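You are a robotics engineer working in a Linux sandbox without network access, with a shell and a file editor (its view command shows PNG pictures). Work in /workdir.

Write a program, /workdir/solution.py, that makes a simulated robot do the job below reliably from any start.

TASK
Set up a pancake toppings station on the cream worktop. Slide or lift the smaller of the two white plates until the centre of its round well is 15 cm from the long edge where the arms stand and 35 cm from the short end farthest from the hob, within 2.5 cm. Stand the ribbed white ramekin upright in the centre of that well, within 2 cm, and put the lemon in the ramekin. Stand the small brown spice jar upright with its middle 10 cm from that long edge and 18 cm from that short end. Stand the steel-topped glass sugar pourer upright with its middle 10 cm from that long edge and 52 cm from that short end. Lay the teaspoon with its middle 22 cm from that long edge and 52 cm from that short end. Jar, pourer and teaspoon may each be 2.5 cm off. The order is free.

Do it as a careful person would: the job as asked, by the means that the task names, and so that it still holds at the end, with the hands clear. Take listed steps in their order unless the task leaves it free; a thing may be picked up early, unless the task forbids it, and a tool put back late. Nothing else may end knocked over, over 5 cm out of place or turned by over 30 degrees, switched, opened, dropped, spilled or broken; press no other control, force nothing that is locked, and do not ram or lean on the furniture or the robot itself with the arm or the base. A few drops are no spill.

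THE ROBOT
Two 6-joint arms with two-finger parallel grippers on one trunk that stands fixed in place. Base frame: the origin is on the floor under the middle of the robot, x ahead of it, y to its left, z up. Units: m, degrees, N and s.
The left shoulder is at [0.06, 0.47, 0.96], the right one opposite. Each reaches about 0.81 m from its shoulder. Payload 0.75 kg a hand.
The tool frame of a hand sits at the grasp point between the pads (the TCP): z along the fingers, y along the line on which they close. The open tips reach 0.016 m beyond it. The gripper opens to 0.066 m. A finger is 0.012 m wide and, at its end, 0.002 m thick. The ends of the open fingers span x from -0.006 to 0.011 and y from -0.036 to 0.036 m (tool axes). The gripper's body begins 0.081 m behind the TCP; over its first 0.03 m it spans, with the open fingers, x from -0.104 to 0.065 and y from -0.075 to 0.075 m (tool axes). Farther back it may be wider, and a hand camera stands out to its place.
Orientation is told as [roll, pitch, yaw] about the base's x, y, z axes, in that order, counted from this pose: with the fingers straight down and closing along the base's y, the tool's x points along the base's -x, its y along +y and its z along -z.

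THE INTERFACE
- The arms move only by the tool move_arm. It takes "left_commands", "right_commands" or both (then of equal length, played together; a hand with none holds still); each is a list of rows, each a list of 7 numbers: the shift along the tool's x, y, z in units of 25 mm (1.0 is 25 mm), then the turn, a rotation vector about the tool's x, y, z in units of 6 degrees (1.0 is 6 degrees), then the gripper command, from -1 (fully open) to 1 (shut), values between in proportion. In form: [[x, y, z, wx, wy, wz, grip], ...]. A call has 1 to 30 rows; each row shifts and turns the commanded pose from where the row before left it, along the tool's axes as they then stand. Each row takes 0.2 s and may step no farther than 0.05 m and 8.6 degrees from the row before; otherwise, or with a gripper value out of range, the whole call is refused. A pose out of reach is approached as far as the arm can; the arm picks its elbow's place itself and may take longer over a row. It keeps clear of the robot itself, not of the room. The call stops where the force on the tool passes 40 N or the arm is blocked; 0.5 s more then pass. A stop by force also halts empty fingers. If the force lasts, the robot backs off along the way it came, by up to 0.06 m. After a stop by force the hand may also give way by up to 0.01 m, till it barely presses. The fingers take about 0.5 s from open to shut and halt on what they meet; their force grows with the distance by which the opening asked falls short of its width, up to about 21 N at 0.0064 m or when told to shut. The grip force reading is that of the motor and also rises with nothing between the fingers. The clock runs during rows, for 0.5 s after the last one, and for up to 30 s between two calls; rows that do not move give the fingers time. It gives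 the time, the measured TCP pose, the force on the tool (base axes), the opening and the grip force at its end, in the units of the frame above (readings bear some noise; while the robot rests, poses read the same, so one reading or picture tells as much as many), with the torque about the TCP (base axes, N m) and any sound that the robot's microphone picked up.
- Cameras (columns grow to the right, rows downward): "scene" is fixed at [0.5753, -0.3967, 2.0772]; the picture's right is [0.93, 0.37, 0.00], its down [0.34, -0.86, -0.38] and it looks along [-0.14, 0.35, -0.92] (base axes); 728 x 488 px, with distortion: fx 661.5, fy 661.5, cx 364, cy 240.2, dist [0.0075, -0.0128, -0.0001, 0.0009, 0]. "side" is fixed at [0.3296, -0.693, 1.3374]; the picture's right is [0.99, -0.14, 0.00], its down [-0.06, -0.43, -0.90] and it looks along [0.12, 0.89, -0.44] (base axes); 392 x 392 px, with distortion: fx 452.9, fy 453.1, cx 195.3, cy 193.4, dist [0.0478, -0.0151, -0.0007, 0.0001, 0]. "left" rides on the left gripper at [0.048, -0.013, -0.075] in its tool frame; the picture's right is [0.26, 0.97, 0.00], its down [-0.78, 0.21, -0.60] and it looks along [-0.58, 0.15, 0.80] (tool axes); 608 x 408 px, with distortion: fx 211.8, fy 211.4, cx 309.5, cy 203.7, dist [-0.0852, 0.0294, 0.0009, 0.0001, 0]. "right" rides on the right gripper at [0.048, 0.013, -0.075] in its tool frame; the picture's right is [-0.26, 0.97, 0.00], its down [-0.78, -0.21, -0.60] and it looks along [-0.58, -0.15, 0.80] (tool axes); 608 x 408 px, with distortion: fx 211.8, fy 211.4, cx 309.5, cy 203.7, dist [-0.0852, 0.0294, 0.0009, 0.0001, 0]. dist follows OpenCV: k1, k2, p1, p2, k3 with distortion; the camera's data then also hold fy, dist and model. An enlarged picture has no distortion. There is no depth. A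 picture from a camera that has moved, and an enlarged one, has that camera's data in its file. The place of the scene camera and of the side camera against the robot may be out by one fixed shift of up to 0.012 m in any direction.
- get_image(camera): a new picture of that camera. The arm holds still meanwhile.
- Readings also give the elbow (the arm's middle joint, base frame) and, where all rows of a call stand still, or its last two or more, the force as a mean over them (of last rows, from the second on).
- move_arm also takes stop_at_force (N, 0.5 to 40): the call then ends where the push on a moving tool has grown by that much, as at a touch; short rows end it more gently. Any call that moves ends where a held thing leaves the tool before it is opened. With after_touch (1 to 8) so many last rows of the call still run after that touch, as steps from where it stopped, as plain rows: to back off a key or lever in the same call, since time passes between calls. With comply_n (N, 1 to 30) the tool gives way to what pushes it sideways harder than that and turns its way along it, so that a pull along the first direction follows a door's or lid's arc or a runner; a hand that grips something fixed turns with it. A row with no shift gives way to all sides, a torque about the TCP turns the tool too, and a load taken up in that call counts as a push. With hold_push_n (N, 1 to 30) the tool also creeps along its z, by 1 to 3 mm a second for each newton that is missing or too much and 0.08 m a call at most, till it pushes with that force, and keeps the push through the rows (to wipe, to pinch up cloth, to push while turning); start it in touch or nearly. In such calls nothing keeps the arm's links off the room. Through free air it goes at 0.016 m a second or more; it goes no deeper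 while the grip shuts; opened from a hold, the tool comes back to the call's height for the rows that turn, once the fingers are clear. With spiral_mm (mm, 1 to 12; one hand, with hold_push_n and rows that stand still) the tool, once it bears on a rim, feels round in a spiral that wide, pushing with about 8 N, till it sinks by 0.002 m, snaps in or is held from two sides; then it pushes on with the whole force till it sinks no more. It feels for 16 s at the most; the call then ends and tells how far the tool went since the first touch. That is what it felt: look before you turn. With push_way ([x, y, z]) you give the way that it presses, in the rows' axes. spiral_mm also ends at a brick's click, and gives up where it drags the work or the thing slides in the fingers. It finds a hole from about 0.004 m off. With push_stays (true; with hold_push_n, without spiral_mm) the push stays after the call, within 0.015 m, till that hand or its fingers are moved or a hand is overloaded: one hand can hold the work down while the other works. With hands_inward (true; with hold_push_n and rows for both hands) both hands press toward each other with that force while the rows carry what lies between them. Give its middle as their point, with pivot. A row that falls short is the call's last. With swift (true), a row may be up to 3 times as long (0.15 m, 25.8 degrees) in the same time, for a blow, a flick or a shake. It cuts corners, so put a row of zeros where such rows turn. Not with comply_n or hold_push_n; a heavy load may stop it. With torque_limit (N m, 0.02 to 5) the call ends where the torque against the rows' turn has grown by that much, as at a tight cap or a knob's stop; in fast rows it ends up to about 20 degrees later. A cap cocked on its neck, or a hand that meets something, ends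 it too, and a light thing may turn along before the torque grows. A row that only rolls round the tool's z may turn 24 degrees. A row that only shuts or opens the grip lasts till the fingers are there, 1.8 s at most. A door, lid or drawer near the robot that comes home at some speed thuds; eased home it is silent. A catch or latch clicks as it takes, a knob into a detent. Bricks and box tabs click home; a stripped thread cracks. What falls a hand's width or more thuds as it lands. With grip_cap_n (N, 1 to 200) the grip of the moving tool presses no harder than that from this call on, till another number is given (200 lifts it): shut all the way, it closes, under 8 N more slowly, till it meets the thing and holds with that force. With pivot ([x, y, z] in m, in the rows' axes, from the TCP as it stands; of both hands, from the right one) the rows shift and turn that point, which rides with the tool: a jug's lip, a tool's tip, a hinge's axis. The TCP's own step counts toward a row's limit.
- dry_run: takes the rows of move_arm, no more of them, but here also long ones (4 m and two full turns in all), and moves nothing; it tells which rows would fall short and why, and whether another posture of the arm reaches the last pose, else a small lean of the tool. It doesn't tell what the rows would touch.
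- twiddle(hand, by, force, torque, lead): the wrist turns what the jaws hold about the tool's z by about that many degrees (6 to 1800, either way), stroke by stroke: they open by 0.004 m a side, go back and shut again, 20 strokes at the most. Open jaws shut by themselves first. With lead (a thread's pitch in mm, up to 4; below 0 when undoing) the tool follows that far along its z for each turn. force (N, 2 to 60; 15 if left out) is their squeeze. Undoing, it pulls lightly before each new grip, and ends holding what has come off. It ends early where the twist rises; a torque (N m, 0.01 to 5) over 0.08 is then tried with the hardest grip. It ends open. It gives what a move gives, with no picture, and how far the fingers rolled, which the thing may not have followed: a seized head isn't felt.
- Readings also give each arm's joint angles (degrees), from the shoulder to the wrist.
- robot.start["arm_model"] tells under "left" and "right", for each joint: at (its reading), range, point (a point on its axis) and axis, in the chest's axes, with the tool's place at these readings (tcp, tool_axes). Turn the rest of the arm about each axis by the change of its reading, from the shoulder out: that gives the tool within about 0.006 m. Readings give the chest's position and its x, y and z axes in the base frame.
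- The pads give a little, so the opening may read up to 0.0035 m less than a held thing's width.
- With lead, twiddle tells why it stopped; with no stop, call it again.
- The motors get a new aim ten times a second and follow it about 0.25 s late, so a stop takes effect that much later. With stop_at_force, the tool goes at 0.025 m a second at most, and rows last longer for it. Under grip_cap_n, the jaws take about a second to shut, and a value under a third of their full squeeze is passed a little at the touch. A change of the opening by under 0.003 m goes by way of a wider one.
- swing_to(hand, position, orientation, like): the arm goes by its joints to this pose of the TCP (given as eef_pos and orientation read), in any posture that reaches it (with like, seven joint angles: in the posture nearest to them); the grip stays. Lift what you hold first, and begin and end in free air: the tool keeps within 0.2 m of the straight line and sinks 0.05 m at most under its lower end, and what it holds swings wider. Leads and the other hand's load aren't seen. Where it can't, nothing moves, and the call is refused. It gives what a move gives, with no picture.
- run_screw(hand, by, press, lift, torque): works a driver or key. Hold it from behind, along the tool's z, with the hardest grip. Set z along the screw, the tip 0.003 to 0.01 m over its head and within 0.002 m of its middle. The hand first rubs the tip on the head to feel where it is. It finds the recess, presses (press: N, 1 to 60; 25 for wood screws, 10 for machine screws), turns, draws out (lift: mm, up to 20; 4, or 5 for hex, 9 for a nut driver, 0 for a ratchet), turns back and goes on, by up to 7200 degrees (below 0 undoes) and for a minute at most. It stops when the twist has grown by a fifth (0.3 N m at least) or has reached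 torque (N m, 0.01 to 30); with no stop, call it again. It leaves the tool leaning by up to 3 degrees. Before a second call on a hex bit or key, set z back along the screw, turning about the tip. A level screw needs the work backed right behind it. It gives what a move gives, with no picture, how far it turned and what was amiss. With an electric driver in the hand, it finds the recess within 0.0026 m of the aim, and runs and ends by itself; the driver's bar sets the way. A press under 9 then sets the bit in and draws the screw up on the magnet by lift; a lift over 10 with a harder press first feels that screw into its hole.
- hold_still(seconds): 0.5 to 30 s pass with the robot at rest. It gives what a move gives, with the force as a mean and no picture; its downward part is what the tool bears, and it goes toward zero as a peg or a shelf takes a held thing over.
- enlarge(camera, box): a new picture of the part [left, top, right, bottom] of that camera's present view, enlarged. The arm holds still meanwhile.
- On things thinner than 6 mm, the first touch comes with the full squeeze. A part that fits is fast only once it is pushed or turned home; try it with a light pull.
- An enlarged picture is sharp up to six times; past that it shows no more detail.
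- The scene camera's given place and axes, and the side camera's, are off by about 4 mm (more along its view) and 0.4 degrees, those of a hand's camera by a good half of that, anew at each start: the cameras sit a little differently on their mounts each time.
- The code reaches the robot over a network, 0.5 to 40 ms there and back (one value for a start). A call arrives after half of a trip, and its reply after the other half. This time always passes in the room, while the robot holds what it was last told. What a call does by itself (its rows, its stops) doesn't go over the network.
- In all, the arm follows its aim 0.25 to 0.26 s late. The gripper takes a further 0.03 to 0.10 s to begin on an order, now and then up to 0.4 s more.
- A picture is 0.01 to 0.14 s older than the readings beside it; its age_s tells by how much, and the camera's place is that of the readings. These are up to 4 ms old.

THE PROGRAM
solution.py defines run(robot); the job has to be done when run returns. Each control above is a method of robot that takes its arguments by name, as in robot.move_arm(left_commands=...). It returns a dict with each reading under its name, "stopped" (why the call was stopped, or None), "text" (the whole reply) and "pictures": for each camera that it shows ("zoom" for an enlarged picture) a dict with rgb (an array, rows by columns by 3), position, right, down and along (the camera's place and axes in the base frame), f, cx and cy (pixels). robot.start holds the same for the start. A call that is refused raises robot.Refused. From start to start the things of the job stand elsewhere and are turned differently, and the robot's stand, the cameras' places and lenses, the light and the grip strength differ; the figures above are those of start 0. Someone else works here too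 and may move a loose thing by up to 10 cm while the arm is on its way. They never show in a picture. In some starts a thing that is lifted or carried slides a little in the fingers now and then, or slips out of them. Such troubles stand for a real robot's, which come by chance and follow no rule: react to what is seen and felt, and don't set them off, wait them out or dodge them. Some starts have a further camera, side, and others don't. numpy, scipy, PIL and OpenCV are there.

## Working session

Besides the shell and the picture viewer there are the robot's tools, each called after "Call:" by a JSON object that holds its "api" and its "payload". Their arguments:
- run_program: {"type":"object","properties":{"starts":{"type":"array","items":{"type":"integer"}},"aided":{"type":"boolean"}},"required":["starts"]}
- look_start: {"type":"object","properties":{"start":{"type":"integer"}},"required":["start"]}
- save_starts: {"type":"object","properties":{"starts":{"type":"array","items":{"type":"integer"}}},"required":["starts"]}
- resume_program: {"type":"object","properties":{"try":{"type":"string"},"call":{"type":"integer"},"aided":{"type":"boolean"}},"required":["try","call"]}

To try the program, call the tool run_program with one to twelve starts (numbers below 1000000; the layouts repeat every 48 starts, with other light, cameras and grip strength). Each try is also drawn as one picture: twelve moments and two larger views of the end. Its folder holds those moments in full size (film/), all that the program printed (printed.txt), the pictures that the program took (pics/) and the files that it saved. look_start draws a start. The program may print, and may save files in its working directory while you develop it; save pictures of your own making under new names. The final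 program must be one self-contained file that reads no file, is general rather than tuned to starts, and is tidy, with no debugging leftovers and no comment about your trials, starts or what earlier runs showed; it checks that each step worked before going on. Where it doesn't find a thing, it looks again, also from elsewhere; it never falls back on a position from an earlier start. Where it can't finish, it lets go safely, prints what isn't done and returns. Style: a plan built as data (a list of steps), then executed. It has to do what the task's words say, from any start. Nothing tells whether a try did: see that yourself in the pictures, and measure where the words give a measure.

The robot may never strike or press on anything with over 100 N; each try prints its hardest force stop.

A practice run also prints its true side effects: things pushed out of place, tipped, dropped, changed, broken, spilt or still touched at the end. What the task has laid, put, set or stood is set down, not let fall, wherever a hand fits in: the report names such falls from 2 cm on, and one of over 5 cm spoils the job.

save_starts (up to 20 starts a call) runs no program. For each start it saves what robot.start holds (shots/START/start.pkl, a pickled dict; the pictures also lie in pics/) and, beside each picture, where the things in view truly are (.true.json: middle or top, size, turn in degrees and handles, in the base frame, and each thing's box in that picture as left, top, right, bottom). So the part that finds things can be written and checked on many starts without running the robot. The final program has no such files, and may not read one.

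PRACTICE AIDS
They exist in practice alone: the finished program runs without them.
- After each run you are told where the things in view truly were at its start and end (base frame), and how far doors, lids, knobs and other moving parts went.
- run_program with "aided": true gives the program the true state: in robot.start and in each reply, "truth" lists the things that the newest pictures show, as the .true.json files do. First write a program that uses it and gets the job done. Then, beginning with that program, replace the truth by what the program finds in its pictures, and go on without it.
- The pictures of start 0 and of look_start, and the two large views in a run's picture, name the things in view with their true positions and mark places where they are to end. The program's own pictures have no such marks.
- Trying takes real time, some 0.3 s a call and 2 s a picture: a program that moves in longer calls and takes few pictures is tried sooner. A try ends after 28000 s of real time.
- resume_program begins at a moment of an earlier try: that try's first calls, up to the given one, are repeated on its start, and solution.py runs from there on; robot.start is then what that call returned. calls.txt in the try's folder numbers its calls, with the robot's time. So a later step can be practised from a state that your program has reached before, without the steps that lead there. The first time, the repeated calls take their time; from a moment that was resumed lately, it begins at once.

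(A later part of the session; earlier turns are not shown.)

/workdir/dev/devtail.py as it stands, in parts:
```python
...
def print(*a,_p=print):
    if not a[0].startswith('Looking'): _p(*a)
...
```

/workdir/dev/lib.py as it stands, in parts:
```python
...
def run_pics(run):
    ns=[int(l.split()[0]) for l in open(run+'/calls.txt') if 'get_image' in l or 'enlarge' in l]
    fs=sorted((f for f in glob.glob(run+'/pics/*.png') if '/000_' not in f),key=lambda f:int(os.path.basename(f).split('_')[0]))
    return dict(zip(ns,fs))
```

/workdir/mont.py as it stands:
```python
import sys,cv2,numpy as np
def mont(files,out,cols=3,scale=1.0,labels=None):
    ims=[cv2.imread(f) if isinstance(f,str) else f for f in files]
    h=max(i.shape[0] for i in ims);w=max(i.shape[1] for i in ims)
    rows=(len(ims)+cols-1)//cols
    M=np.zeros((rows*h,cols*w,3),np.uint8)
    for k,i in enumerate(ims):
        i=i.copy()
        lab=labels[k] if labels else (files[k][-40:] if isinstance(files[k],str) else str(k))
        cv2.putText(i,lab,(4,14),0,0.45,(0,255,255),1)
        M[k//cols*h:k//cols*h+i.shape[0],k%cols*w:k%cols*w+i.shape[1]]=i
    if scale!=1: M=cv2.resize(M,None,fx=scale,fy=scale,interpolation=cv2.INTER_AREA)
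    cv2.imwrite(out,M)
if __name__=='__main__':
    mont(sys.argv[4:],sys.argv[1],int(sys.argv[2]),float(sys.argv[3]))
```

Call:
{"api": "run_program", "payload": {"starts": [5,8,9,13,17], "aided": true}}

```text
start 5: the program ran to its end; ended at 505 s after 335 calls; force stops 0; side effects: none; picture: runs/011_start5/film.png
truly, at the start (base frame, m): side plate middle [0.41, 0.1, 0.86], turned 180.0 degrees; island worktop top [0.68, 0.45, 0.85], turned 180.0 degrees; ramekin middle [0.382, -0.197, 0.873], turned -107.0 degrees; spice jar middle [0.501, -0.244, 0.9], turned 158.0 degrees; sugar pourer middle [0.502, 0.327, 0.917], turned -78.0 degrees; lemon middle [0.678, -0.222, 0.878], turned 3.0 degrees; teaspoon middle [0.611, 0.089, 0.857], turned -90.0 degrees; lid middle [0.501, -0.244, 0.944], turned 158.0 degrees
truly, at the end (base frame, m): side plate middle [0.41, 0.1, 0.86], turned 180.0 degrees; island worktop top [0.68, 0.45, 0.85], turned 180.0 degrees; ramekin middle [0.382, -0.197, 0.873], turned -107.0 degrees; spice jar middle [0.501, -0.244, 0.9], turned 158.0 degrees; sugar pourer middle [0.502, 0.327, 0.917], turned -78.0 degrees; lemon middle [0.678, -0.222, 0.878], turned 3.0 degrees; teaspoon middle [0.609, 0.119, 0.857], turned -40.0 degrees; dinner plate middle [0.705, 0.45, 0.861], turned 180.0 degrees; lid middle [0.501, -0.244, 0.944], turned 158.0 degrees; bottle cap middle [0.405, 0.565, 1.056], turned 162.0 degrees; batter bottle middle [0.405, 0.565, 0.956], turned 162.0 degrees

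start 8: the program ran to its end; ended at 521 s after 340 calls; force stops 4, the hardest at 40 N; side effects: none; picture: runs/011_start8/film.png
truly, at the start (base frame, m): side plate middle [0.41, 0.15, 0.86], turned 180.0 degrees; island worktop top [0.68, 0.5, 0.85], turned 180.0 degrees; ramekin middle [0.358, -0.185, 0.873], turned 113.0 degrees; spice jar middle [0.495, -0.166, 0.9], turned 6.0 degrees; sugar pourer middle [0.488, 0.305, 0.917], turned -157.0 degrees; lemon middle [0.622, -0.223, 0.878], turned -42.0 degrees; teaspoon middle [0.622, 0.138, 0.857], turned -90.0 degrees; lid middle [0.495, -0.166, 0.944], turned 6.0 degrees; bottle cap middle [0.405, 0.615, 1.056], turned 162.0 degrees
truly, at the end (base frame, m): side plate middle [0.41, 0.15, 0.86], turned 180.0 degrees; island worktop top [0.68, 0.5, 0.85], turned 180.0 degrees; ramekin middle [0.358, -0.185, 0.873], turned 113.0 degrees; spice jar middle [0.495, -0.166, 0.9], turned 6.0 degrees; sugar pourer middle [0.488, 0.305, 0.917], turned -157.0 degrees; lemon middle [0.622, -0.223, 0.878], turned -42.0 degrees; teaspoon middle [0.616, 0.179, 0.857], turned 9.0 degrees; lid middle [0.495, -0.166, 0.944], turned 6.0 degrees; dinner plate middle [0.705, 0.5, 0.861], turned 180.0 degrees

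start 9: the program ran to its end; ended at 349 s after 226 calls; force stops 0; side effects: none; picture: runs/011_start9/film.png
truly, at the start (base frame, m): side plate middle [0.41, 0.1, 0.86], turned 180.0 degrees; island worktop top [0.68, 0.45, 0.85], turned 180.0 degrees; ramekin middle [0.354, -0.239, 0.873], turned -145.0 degrees; spice jar middle [0.515, -0.241, 0.9], turned 140.0 degrees; sugar pourer middle [0.502, 0.308, 0.917], turned -118.0 degrees; lemon middle [0.611, -0.136, 0.878], turned -128.0 degrees; teaspoon middle [0.617, 0.196, 0.857], turned -90.0 degrees; lid middle [0.515, -0.241, 0.944], turned 140.0 degrees
truly, at the end (base frame, m): side plate middle [0.41, 0.1, 0.86], turned 180.0 degrees; island worktop top [0.68, 0.45, 0.85], turned 180.0 degrees; ramekin middle [0.354, -0.239, 0.873], turned -145.0 degrees; spice jar middle [0.515, -0.241, 0.9], turned 140.0 degrees; sugar pourer middle [0.502, 0.308, 0.917], turned -118.0 degrees; lemon middle [0.611, -0.136, 0.878], turned -128.0 degrees; teaspoon middle [0.714, 0.102, 0.857], turned 150.0 degrees; lid middle [0.515, -0.241, 0.944], turned 140.0 degrees

start 13: the program ran to its end; ended at 497 s after 324 calls; force stops 0; side effects: none; picture: runs/011_start13/film.png
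truly, at the start (base frame, m): side plate middle [0.41, 0.15, 0.86], turned 180.0 degrees; island worktop top [0.68, 0.5, 0.85], turned 180.0 degrees; ramekin middle [0.397, -0.137, 0.873], turned -110.0 degrees; spice jar middle [0.517, -0.25, 0.9], turned -176.0 degrees; sugar pourer middle [0.487, 0.326, 0.917], turned -173.0 degrees; lemon middle [0.675, -0.206, 0.878], turned 167.0 degrees; teaspoon middle [0.602, 0.126, 0.857], turned -90.0 degrees; lid middle [0.517, -0.25, 0.944], turned -176.0 degrees
truly, at the end (base frame, m): side plate middle [0.41, 0.15, 0.86], turned 180.0 degrees; island worktop top [0.68, 0.5, 0.85], turned 180.0 degrees; ramekin middle [0.397, -0.137, 0.873], turned -110.0 degrees; spice jar middle [0.517, -0.25, 0.9], turned -176.0 degrees; sugar pourer middle [0.487, 0.326, 0.917], turned -173.0 degrees; lemon middle [0.675, -0.206, 0.878], turned 167.0 degrees; teaspoon middle [0.62, 0.181, 0.857], turned 19.0 degrees; dinner plate middle [0.705, 0.5, 0.861], turned 180.0 degrees; lid middle [0.517, -0.25, 0.944], turned -176.0 degrees

start 17: the program ran to its end; ended at 491 s after 312 calls; force stops 0; side effects: none; picture: runs/011_start17/film.png
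truly, at the start (base frame, m): side plate middle [0.41, 0.05, 0.86], turned -180.0 degrees; island worktop top [0.68, 0.4, 0.85], turned -180.0 degrees; ramekin middle [0.345, -0.306, 0.873], turned 54.0 degrees; spice jar middle [0.493, -0.254, 0.9], turned 15.0 degrees; sugar pourer middle [0.501, 0.237, 0.917], turned -111.0 degrees; lemon middle [0.588, -0.21, 0.878], turned -156.0 degrees; teaspoon middle [0.587, 0.134, 0.857], turned -90.0 degrees; lid middle [0.493, -0.254, 0.944], turned 15.0 degrees
truly, at the end (base frame, m): side plate middle [0.41, 0.05, 0.86], turned -180.0 degrees; island worktop top [0.68, 0.4, 0.85], turned -180.0 degrees; ramekin middle [0.345, -0.306, 0.873], turned 54.0 degrees; spice jar middle [0.493, -0.254, 0.9], turned 15.0 degrees; sugar pourer middle [0.501, 0.237, 0.917], turned -111.0 degrees; lemon middle [0.588, -0.21, 0.878], turned -156.0 degrees; teaspoon middle [0.609, 0.077, 0.857], turned 150.0 degrees; lid middle [0.493, -0.254, 0.944], turned 15.0 degrees; dinner plate middle [0.705, 0.4, 0.861], turned -180.0 degrees
```

```bash
cd /workdir && grep -H ' RES ' runs/011*/log.txt | grep -v 'no way' | sed -E 's/runs.011_start([0-9]+).log.txt: *([0-9]+) +[0-9]+ RES (.*)/\3 @\1:\2/; s/[][(),]//g; s/skew /s/; s/tilt /t/; s/the held thing left the tool/SLIP/; s/the spoon is not in the fingers/MISS/' | sort -k1,2 | cut -c1-100; ./lg 011_start8 'STOP' | cut -c1-70
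```

```text
-0.02 0.0035 t0 0 s-50 t30 0 27.8 18 66.0 0 27.8 18 MISS @5:33
-0.02 0.0035 t0 0 s-50 t35 0 27.7 13 66.1 0 27.7 13 MISS @13:32
-0.02 0.0035 t0 0 s40 t41 -10 5.9 9 5.9 8 27.9 5  @17:44
-0.02 0.0035 t0 13 s-20 t35 0 27.9 18 41.5 13 27.9 18 ded pose is now the measured one @8:100
-0.02 0.0035 t0 13 s10 t35 0 28.6 0 35.0 13 28.6 0 ded pose is now the measured one @8:285
-0.02 0.0035 t0 13 s20 t25 0 6.2 14 6.2 14 28.1 18  @5:223
-0.02 0.0035 t0 13 s50 t30 0 28.1 18 65.5 13 28.1 18 MISS @9:65
-0.02 0.0035 t0 18 s30 t41 10 27.9 0 65.9 18 27.9 0 MISS @17:237
-0.02 0.0035 t0 5 s20 t25 0 27.4 13 40.7 5 27.4 13 MISS @13:237
-0.035 0 t0 0 s50 t40 0 1.4 92 1.4 92 27.4 13  @9:44
-0.035 0 t0 13 s-20 t35 0 1.1 87 1.1 87 28.1 13  @13:270
-0.035 0 t0 176 s-20 t35 0 1.7 87 1.7 87 27.5 13  @8:78
-0.035 0 t0 18 s-20 t25 0 1.4 87 1.4 87 28.3 13  @5:335
-0.035 0 t0 18 s-20 t25 0 1.4 87 1.4 87 28.3 18  @5:112
-0.035 0 t0 5 s-20 t35 0 7.2 1 7.2 1 28.1 0  @13:91
-0.035 0 t0 5 s-50 t25 0 1.4 87 1.4 86 27.5 13  @8:241
-0.035 0 t0 5 s20 t45 0 6.8 15 6.8 15 27.7 18  @17:75
-0.035 0.0045 t0 0 s20 t25 0 27.8 18 34.3 0 27.8 18 MISS @5:277
-0.035 0.0045 t0 0 s20 t45 0 7.2 2 7.2 2 28.2 0  @17:312
-0.035 0.0045 t0 13 s-20 t35 0 27.5 13 41.5 13 27.5 13 ded pose is now the measured one @8:263
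-0.035 0.0045 t0 18 s-10 t25 0 7.5 2 7.5 1 28.6 0  @8:131
-0.035 0.0045 t0 18 s-20 t25 0 27.4 18 34.6 18 27.4 18 MISS @13:159
-0.035 0.0045 t0 18 s-20 t35 0 28.3 13 40.9 18 28.3 13 ded pose is now the measured one @5:56
-0.035 0.0045 t0 18 s20 t40 0 7.2 2 7.2 1 28.2 0  @17:108
-0.035 0.0045 t0 18 s30 t35 0 27.4 18 47.2 18 27.4 18 MISS @9:87
-0.035 0.0045 t0 18 s50 t20 0 28.5 18 59.7 18 28.5 18 MISS @13:182
-0.05 0 t0 0 s-10 t45 0 8.1 3 8.1 3 27.9 5  @17:137
-0.05 0 t0 0 s-50 t20 0 8.5 175 8.5 175 28.6 176  @8:47
-0.05 0 t0 0 s20 t35 0 28.2 0 41.5 0 28.2 0 ded pose is now the measured one @8:307
-0.05 0 t0 0 s30 t40 0 7.6 16 7.9 3 27.7 5  @9:174
-0.05 0 t0 0 s30 t51 10 27.9 18 65.7 0 27.9 18 MISS @17:258
-0.05 0 t0 13 s-40 t35 0 8.0 1 8.0 1 28.1 0  @13:301
-0.05 0 t0 13 s20 t25 0 28.1 18 41.4 13 28.1 18 MISS @13:136
-0.05 0 t0 18 s-50 t35 0 8.3 2 8.3 1 28.3 0  @5:254
-0.05 0 t0 5 s20 t25 0 8.0 7 8.0 3 28.1 3  @5:170
-0.05 0.005 t0 0 s-20 t35 0 8.5 13 8.5 2 28.6 0  @8:340
-0.05 0.005 t0 0 s-30 t35 0 8.5 11 8.5 3 27.5 5  @8:186
-0.05 0.005 t0 0 s-40 t25 0 28.1 13 47.5 0 28.1 13 MISS @13:113
-0.05 0.005 t0 13 s-30 t45 0 7.9 2 7.9 2 27.7 0  @9:139
-0.05 0.005 t0 13 s20 t40 0 28.1 0 40.7 44 28.1 0 MISS @9:221
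-0.05 0.005 t0 18 s-20 t35 0 8.4 8 8.4 7 28.1 5  @13:214
-0.05 0.005 t0 18 s-30 t35 0 28.3 5 47.1 18 28.3 5 MISS @5:139
-0.05 0.005 t0 18 s30 t51 10 28.3 0 65.9 18 28.3 0 MISS @17:279
-0.05 0.005 t0 3 s-20 t35 0 27.6 13 41.4 3 27.6 13 MISS @5:192
-0.05 0.005 t0 5 s0 t45 0 8.2 15 8.2 5 28.2 5  @17:167
0 0.003 t0 0 s20 t25 0 27.9 0 41.1 0 27.9 0 ded pose is now the measured one @8:155
0 0.003 t0 0 s20 t25 0 28.1 3 41.0 0 28.1 3 MISS @13:324
0 0.003 t0 13 s-30 t25 0 27.7 5 40.7 13 27.7 5 MISS @13:58
0 0.003 t0 13 s40 t40 0 27.8 18 60.0 13 27.8 18 MISS @5:78
0 0.003 t0 18 s-20 t35 0 27.7 13 40.7 18 27.7 13 ded pose is now the measured one @9:109
0 0.003 t0 18 s20 t40 0 28.1 18 53.6 18 28.1 18 MISS @17:216
0 0.003 t0 18 s50 t30 0 28.1 18 65.5 18 28.1 18 MISS @5:299
0 0.003 t0 5 s-10 t35 0 27.6 18 34.3 18 27.6 18 MISS @17:193
0 0.003 t0 5 s-40 t30 0 27.7 13 65.9 5 27.7 13 ded pose is now the measured one @9:196
0 0.003 t0 5 s50 t20 0 28.6 5 59.8 5 28.6 5 MISS @8:209
== runs/011_start8
94 STOPPED row 1 (left hand): the force on the tool passed its limit a
149 STOPPED row 6 (left hand): the held thing left the tool
257 STOPPED row 1 (left hand): the force on the tool passed its limit 
279 STOPPED row 1 (left hand): the force on the tool passed its limit 
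301 STOPPED row 1 (left hand): the force on the tool passed its limit 
```

```bash
cd /workdir && cat > dev/sp.py <<'E'
import glob,sys,re
o=[]
for f in glob.glob('runs/'+sys.argv[1]+'/log.txt'):
    sunk=[];g=None;pk=None
    for l in open(f):
        w=l.split()
        if len(w)<3: continue
        if w[2]=='sunk' and pk is None: sunk.append(w[3]); off=re.sub(r'[\[\],]|\.\d*','',' '.join(w[5:]))
        if w[2]=='peek' and pk is None: pk=w[0]
        if w[2]=='grip' and float(w[4])<.009: g=round(float(w[6])*1e3,1)
        if w[2]=='RES':
            if 'no way' not in l: o.append(f"{'ok  ' if l.strip()[-1]==']' else 'FAIL'} {w[3]} {w[4]} w {g} sunk {','.join(sunk)} off {' '.join(off.split())} @{f.split('start')[1].split('/')[0]}:{pk}")
            sunk=[];g=None;pk=None
print('\n'.join(sorted(o)[:int(sys.argv[2])]))
E
python3 dev/sp.py '011*' 42
```

```text
FAIL -0.02 0.0035 w 3.0 sunk 2.9,0.0 off 2 -0 0 0 1 8 @5:26
FAIL -0.02 0.0035 w 3.2 sunk 0.2 off 3 -0 4 0 -0 10 @9:58
FAIL -0.02 0.0035 w 3.4 sunk 0.3 off 1 0 0 -13 7 8 @13:230
FAIL -0.02 0.0035 w 3.8 sunk -0.0 off 0 -0 4 -17 9 8 @13:25
FAIL -0.02 0.0035 w 3.9 sunk -0.0 off 2 -1 8 -15 12 8 @17:230
FAIL -0.02 0.0035 w None sunk -0.1 off 1 -2 3 -14 8 8 @8:93
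FAIL -0.02 0.0035 w None sunk 0.2 off 1 -3 2 -10 6 9 @8:278
FAIL -0.035 0.0045 w 1.5 sunk 0.2 off 1 -1 3 -13 6 8 @13:175
FAIL -0.035 0.0045 w 3.4 sunk 2.7,0.0 off 2 -2 0 0 -1 9 @13:152
FAIL -0.035 0.0045 w 4.3 sunk -0.0 off 3 0 4 -4 3 9 @9:80
FAIL -0.035 0.0045 w 4.8 sunk 2.7,0.0 off 3 -3 0 -1 -0 9 @5:270
FAIL -0.035 0.0045 w None sunk 0.2 off 2 -2 3 -15 10 8 @8:256
FAIL -0.035 0.0045 w None sunk 2.2,0.0 off 1 -2 1 -13 9 10 @5:49
FAIL -0.05 0 w 0.0 sunk -0.1 off 3 2 10 -9 8 9 @17:251
FAIL -0.05 0 w 0.0 sunk 4.7,0.0 off 3 -1 0 1 -3 9 @13:129
FAIL -0.05 0 w None sunk 0.0 off 2 -1 3 -10 7 8 @8:300
FAIL -0.05 0.005 w 4.2 sunk 0.3 off 1 -1 1 -7 2 8 @13:106
FAIL -0.05 0.005 w 4.3 sunk 0.4 off 1 -2 6 -14 11 8 @17:272
FAIL -0.05 0.005 w 4.8 sunk 0.3 off 0 -1 1 -12 7 8 @5:185
FAIL -0.05 0.005 w 6.2 sunk 3.9,0.1 off 2 -1 -1 -6 2 10 @5:129
FAIL -0.05 0.005 w 6.5 sunk 0.7 off 3 -0 4 -15 8 8 @9:211
FAIL 0 0.003 w 2.8 sunk 0.8 off 2 -1 1 4 0 10 @5:71
FAIL 0 0.003 w 3.0 sunk 0.2 off -1 -2 1 -13 6 9 @13:317
FAIL 0 0.003 w 3.1 sunk 6.2,0.0 off 1 -2 3 5 -6 8 @17:186
FAIL 0 0.003 w 3.4 sunk 1.0 off 0 -1 2 -9 8 8 @17:209
FAIL 0 0.003 w 3.7 sunk 1.7,0.1 off 3 -0 0 -8 5 9 @8:202
FAIL 0 0.003 w 3.8 sunk 2.0,0.0 off 4 -3 3 0 0 9 @13:51
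FAIL 0 0.003 w 3.9 sunk 0.4 off 1 -0 5 -13 7 8 @5:292
FAIL 0 0.003 w 4.4 sunk 2.8,-0.0 off 2 -2 0 -0 -0 9 @8:147
FAIL 0 0.003 w None sunk 0.1 off 1 -2 3 -11 5 8 @9:102
FAIL 0 0.003 w None sunk 0.3 off -0 -2 3 -19 12 8 @9:189
ok   -0.02 0.0035 w 5.9 sunk -0.2 off -0 -4 8 -22 17 6 @17:26
ok   -0.02 0.0035 w 6.2 sunk 0.3 off 0 1 1 -2 2 9 @5:208
ok   -0.035 0 w 1.4 sunk -0.1 off 0 -0 3 -20 11 8 @9:25
ok   -0.035 0 w 1.4 sunk 0.4 off 1 -0 1 -17 10 7 @8:223
ok   -0.035 0 w 1.4 sunk 3.6,0.0 off 2 -2 2 -5 1 8 @5:316
ok   -0.035 0 w 1.4 sunk 4.4,0.1 off 1 -3 -1 0 -0 11 @5:94
ok   -0.035 0 w 1.5 sunk 2.0,0.1 off 1 -2 2 -9 4 9 @13:253
ok   -0.035 0 w 1.7 sunk 0.2 off 1 -3 5 -7 2 9 @8:62
ok   -0.035 0 w 6.8 sunk 0.3 off 0 -0 3 -6 2 9 @17:59
ok   -0.035 0 w 7.2 sunk 0.6 off 2 -1 2 -6 3 9 @13:73
ok   -0.035 0.0045 w 7.2 sunk 0.6 off 3 0 3 -7 6 8 @17:294
```

```bash
cd /workdir && cat > dev/crop.py <<'E'
from lib import *
# crop.py l,t,r,b scale cols RUN:n,n
if os.path.exists('v/a.png'): os.remove('v/a.png')
l,t,r_,b=map(int,sys.argv[1].split(',')); ims=[];lab=[]
for a in sys.argv[4:]:
    r,ns=a.split(':'); run=glob.glob('runs/'+r.replace('_','_start'))[0]
    for n in map(int,ns.split(',')): ims.append(cv2.imread(run_pics(run)[n])[t:b,l:r_].copy()); lab.append(f'{r}:{n}')
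mont(ims,'v/a.png',int(sys.argv[3]),float(sys.argv[2]),lab)
E
python3 dev/crop.py 215,95,415,215 1.8 4 011_5:26,270,185,71 011_13:230,152,129,317 011_17:230,251,294 011_8:93
```

```text
(no output)
```

View /workdir/v/a.png

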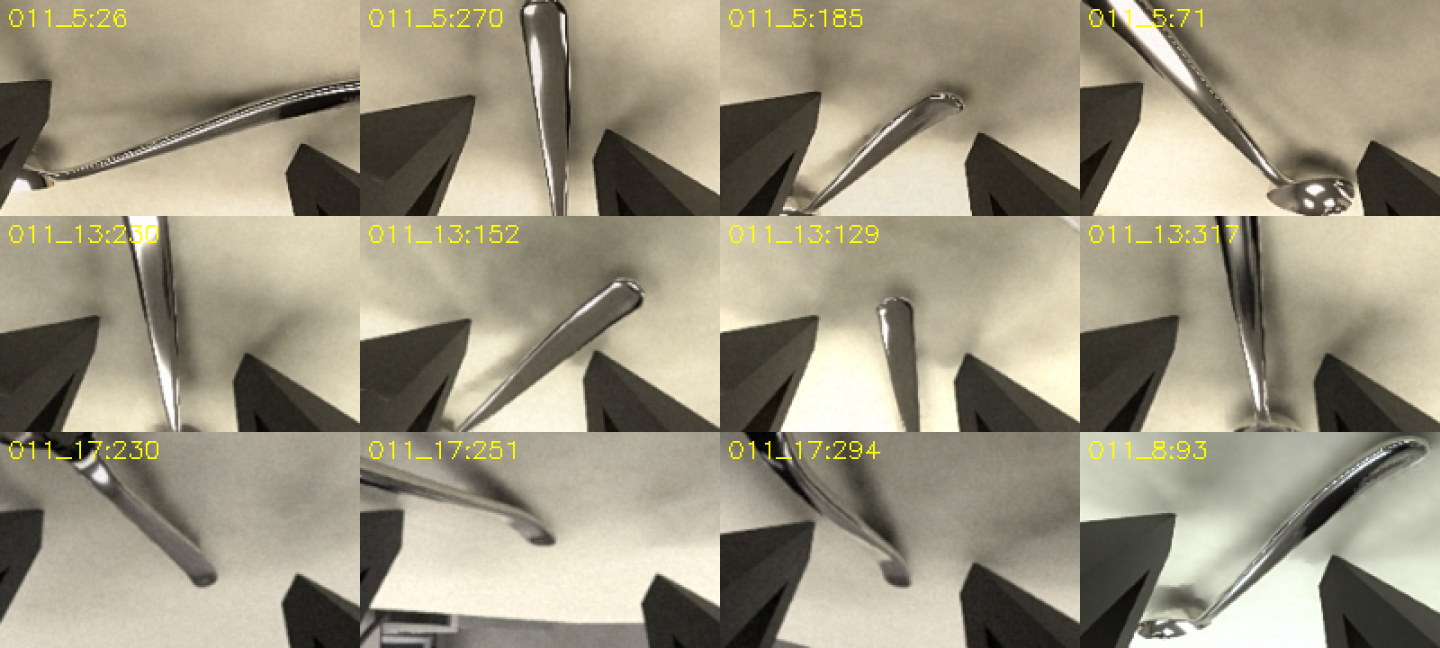

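```bash
cd /workdir && grep -h STOPPED runs/011_start{5,9}/log.txt | cut -c1-330; W=190 ./lg 011_start8 'mv|sunk|grip' 89 96; grep -h STOPPED runs/011_start8/log.txt | head -1;  W=190 ./lg 011_start9 'mv|sunk|grip|force' 185 192
```

```text
 50    80 STOPPED stopped in row 3 (left hand): the held thing left the tool; the commanded pose is now the measured one
103   159 STOPPED stopped in row 2 (left hand): the held thing left the tool; the commanded pose is now the measured one
190   290 STOPPED stopped in row 3 (left hand): the held thing left the tool; the commanded pose is now the measured one
== runs/011_start8
89 grip l 0.0407 -> 0.0405
90 mv l [0.582 0.166 0.882] err [0 0 0.3 -0.1 -0.1 -0.1] q [-42 -33 49 38 61 -78] lead [-1 -1 9] h [1 -1] F [-19 16 2]
91 mv l [0.593 0.17 0.869] err [-1.3 -1 0.5 -0.2 0.1 -0.1] q [-41 -31 48 37 60 -78] lead [-1 -1 9] h [1 -1] contact F [-21 17 1]
92 sunk -0.1 off [1 -2.8 3.6] [-14.3, 8.8, 8.7]
95 grip l 0.028 -> 0.0282
96 mv l [0.554 0.152 0.931] err [-2 -0.7 1.9 0.5 0.2 -0.5] q [-45 -39 51 37 66 -78] lead [1 0 7] h [-1 1] F [20 -20 -3]
 94   145 STOPPED stopped in row 1 (left hand): the force on the tool passed its limit at 40 N (the readings are from after the stop); the commanded pose is now the measured one
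== runs/011_start9
185 mv l [0.606 0.123 0.884] err [1.3 -0.3 2.2 -0.4 -0.3 -0.3] q [-38 -31 43 24 55 -42] lead [0 -1 16] h [1 0] F [1 -2 5]
186 mv l [0.606 0.123 0.884] err [0.4 1.3 -1.1 -0.1 -0 0.1] q [-38 -31 43 24 55 -43] lead [-0 -2 17] h [1 -0.9] F [-11 9 2]
187 mv l [0.616 0.123 0.869] err [-2 -1.2 0.9 0.1 0 0.1] q [-38 -28 40 24 55 -42] lead [-0 -2 17] h [1 -1] contact F [-23 18 1]
188 sunk 0.3 off [-0.8 -2.7 3.6] [-19.9, 12.8, 8.0]
191 grip l 0.028 -> 0.0277
192 mv l [0.578 0.121 0.935] err [-0.4 -1.2 10.4 0.5 0.5 -0.2] q [-41 -39 46 24 61 -42] lead [0 -1 7] h [-1 1] F [22 -18 -0]
```

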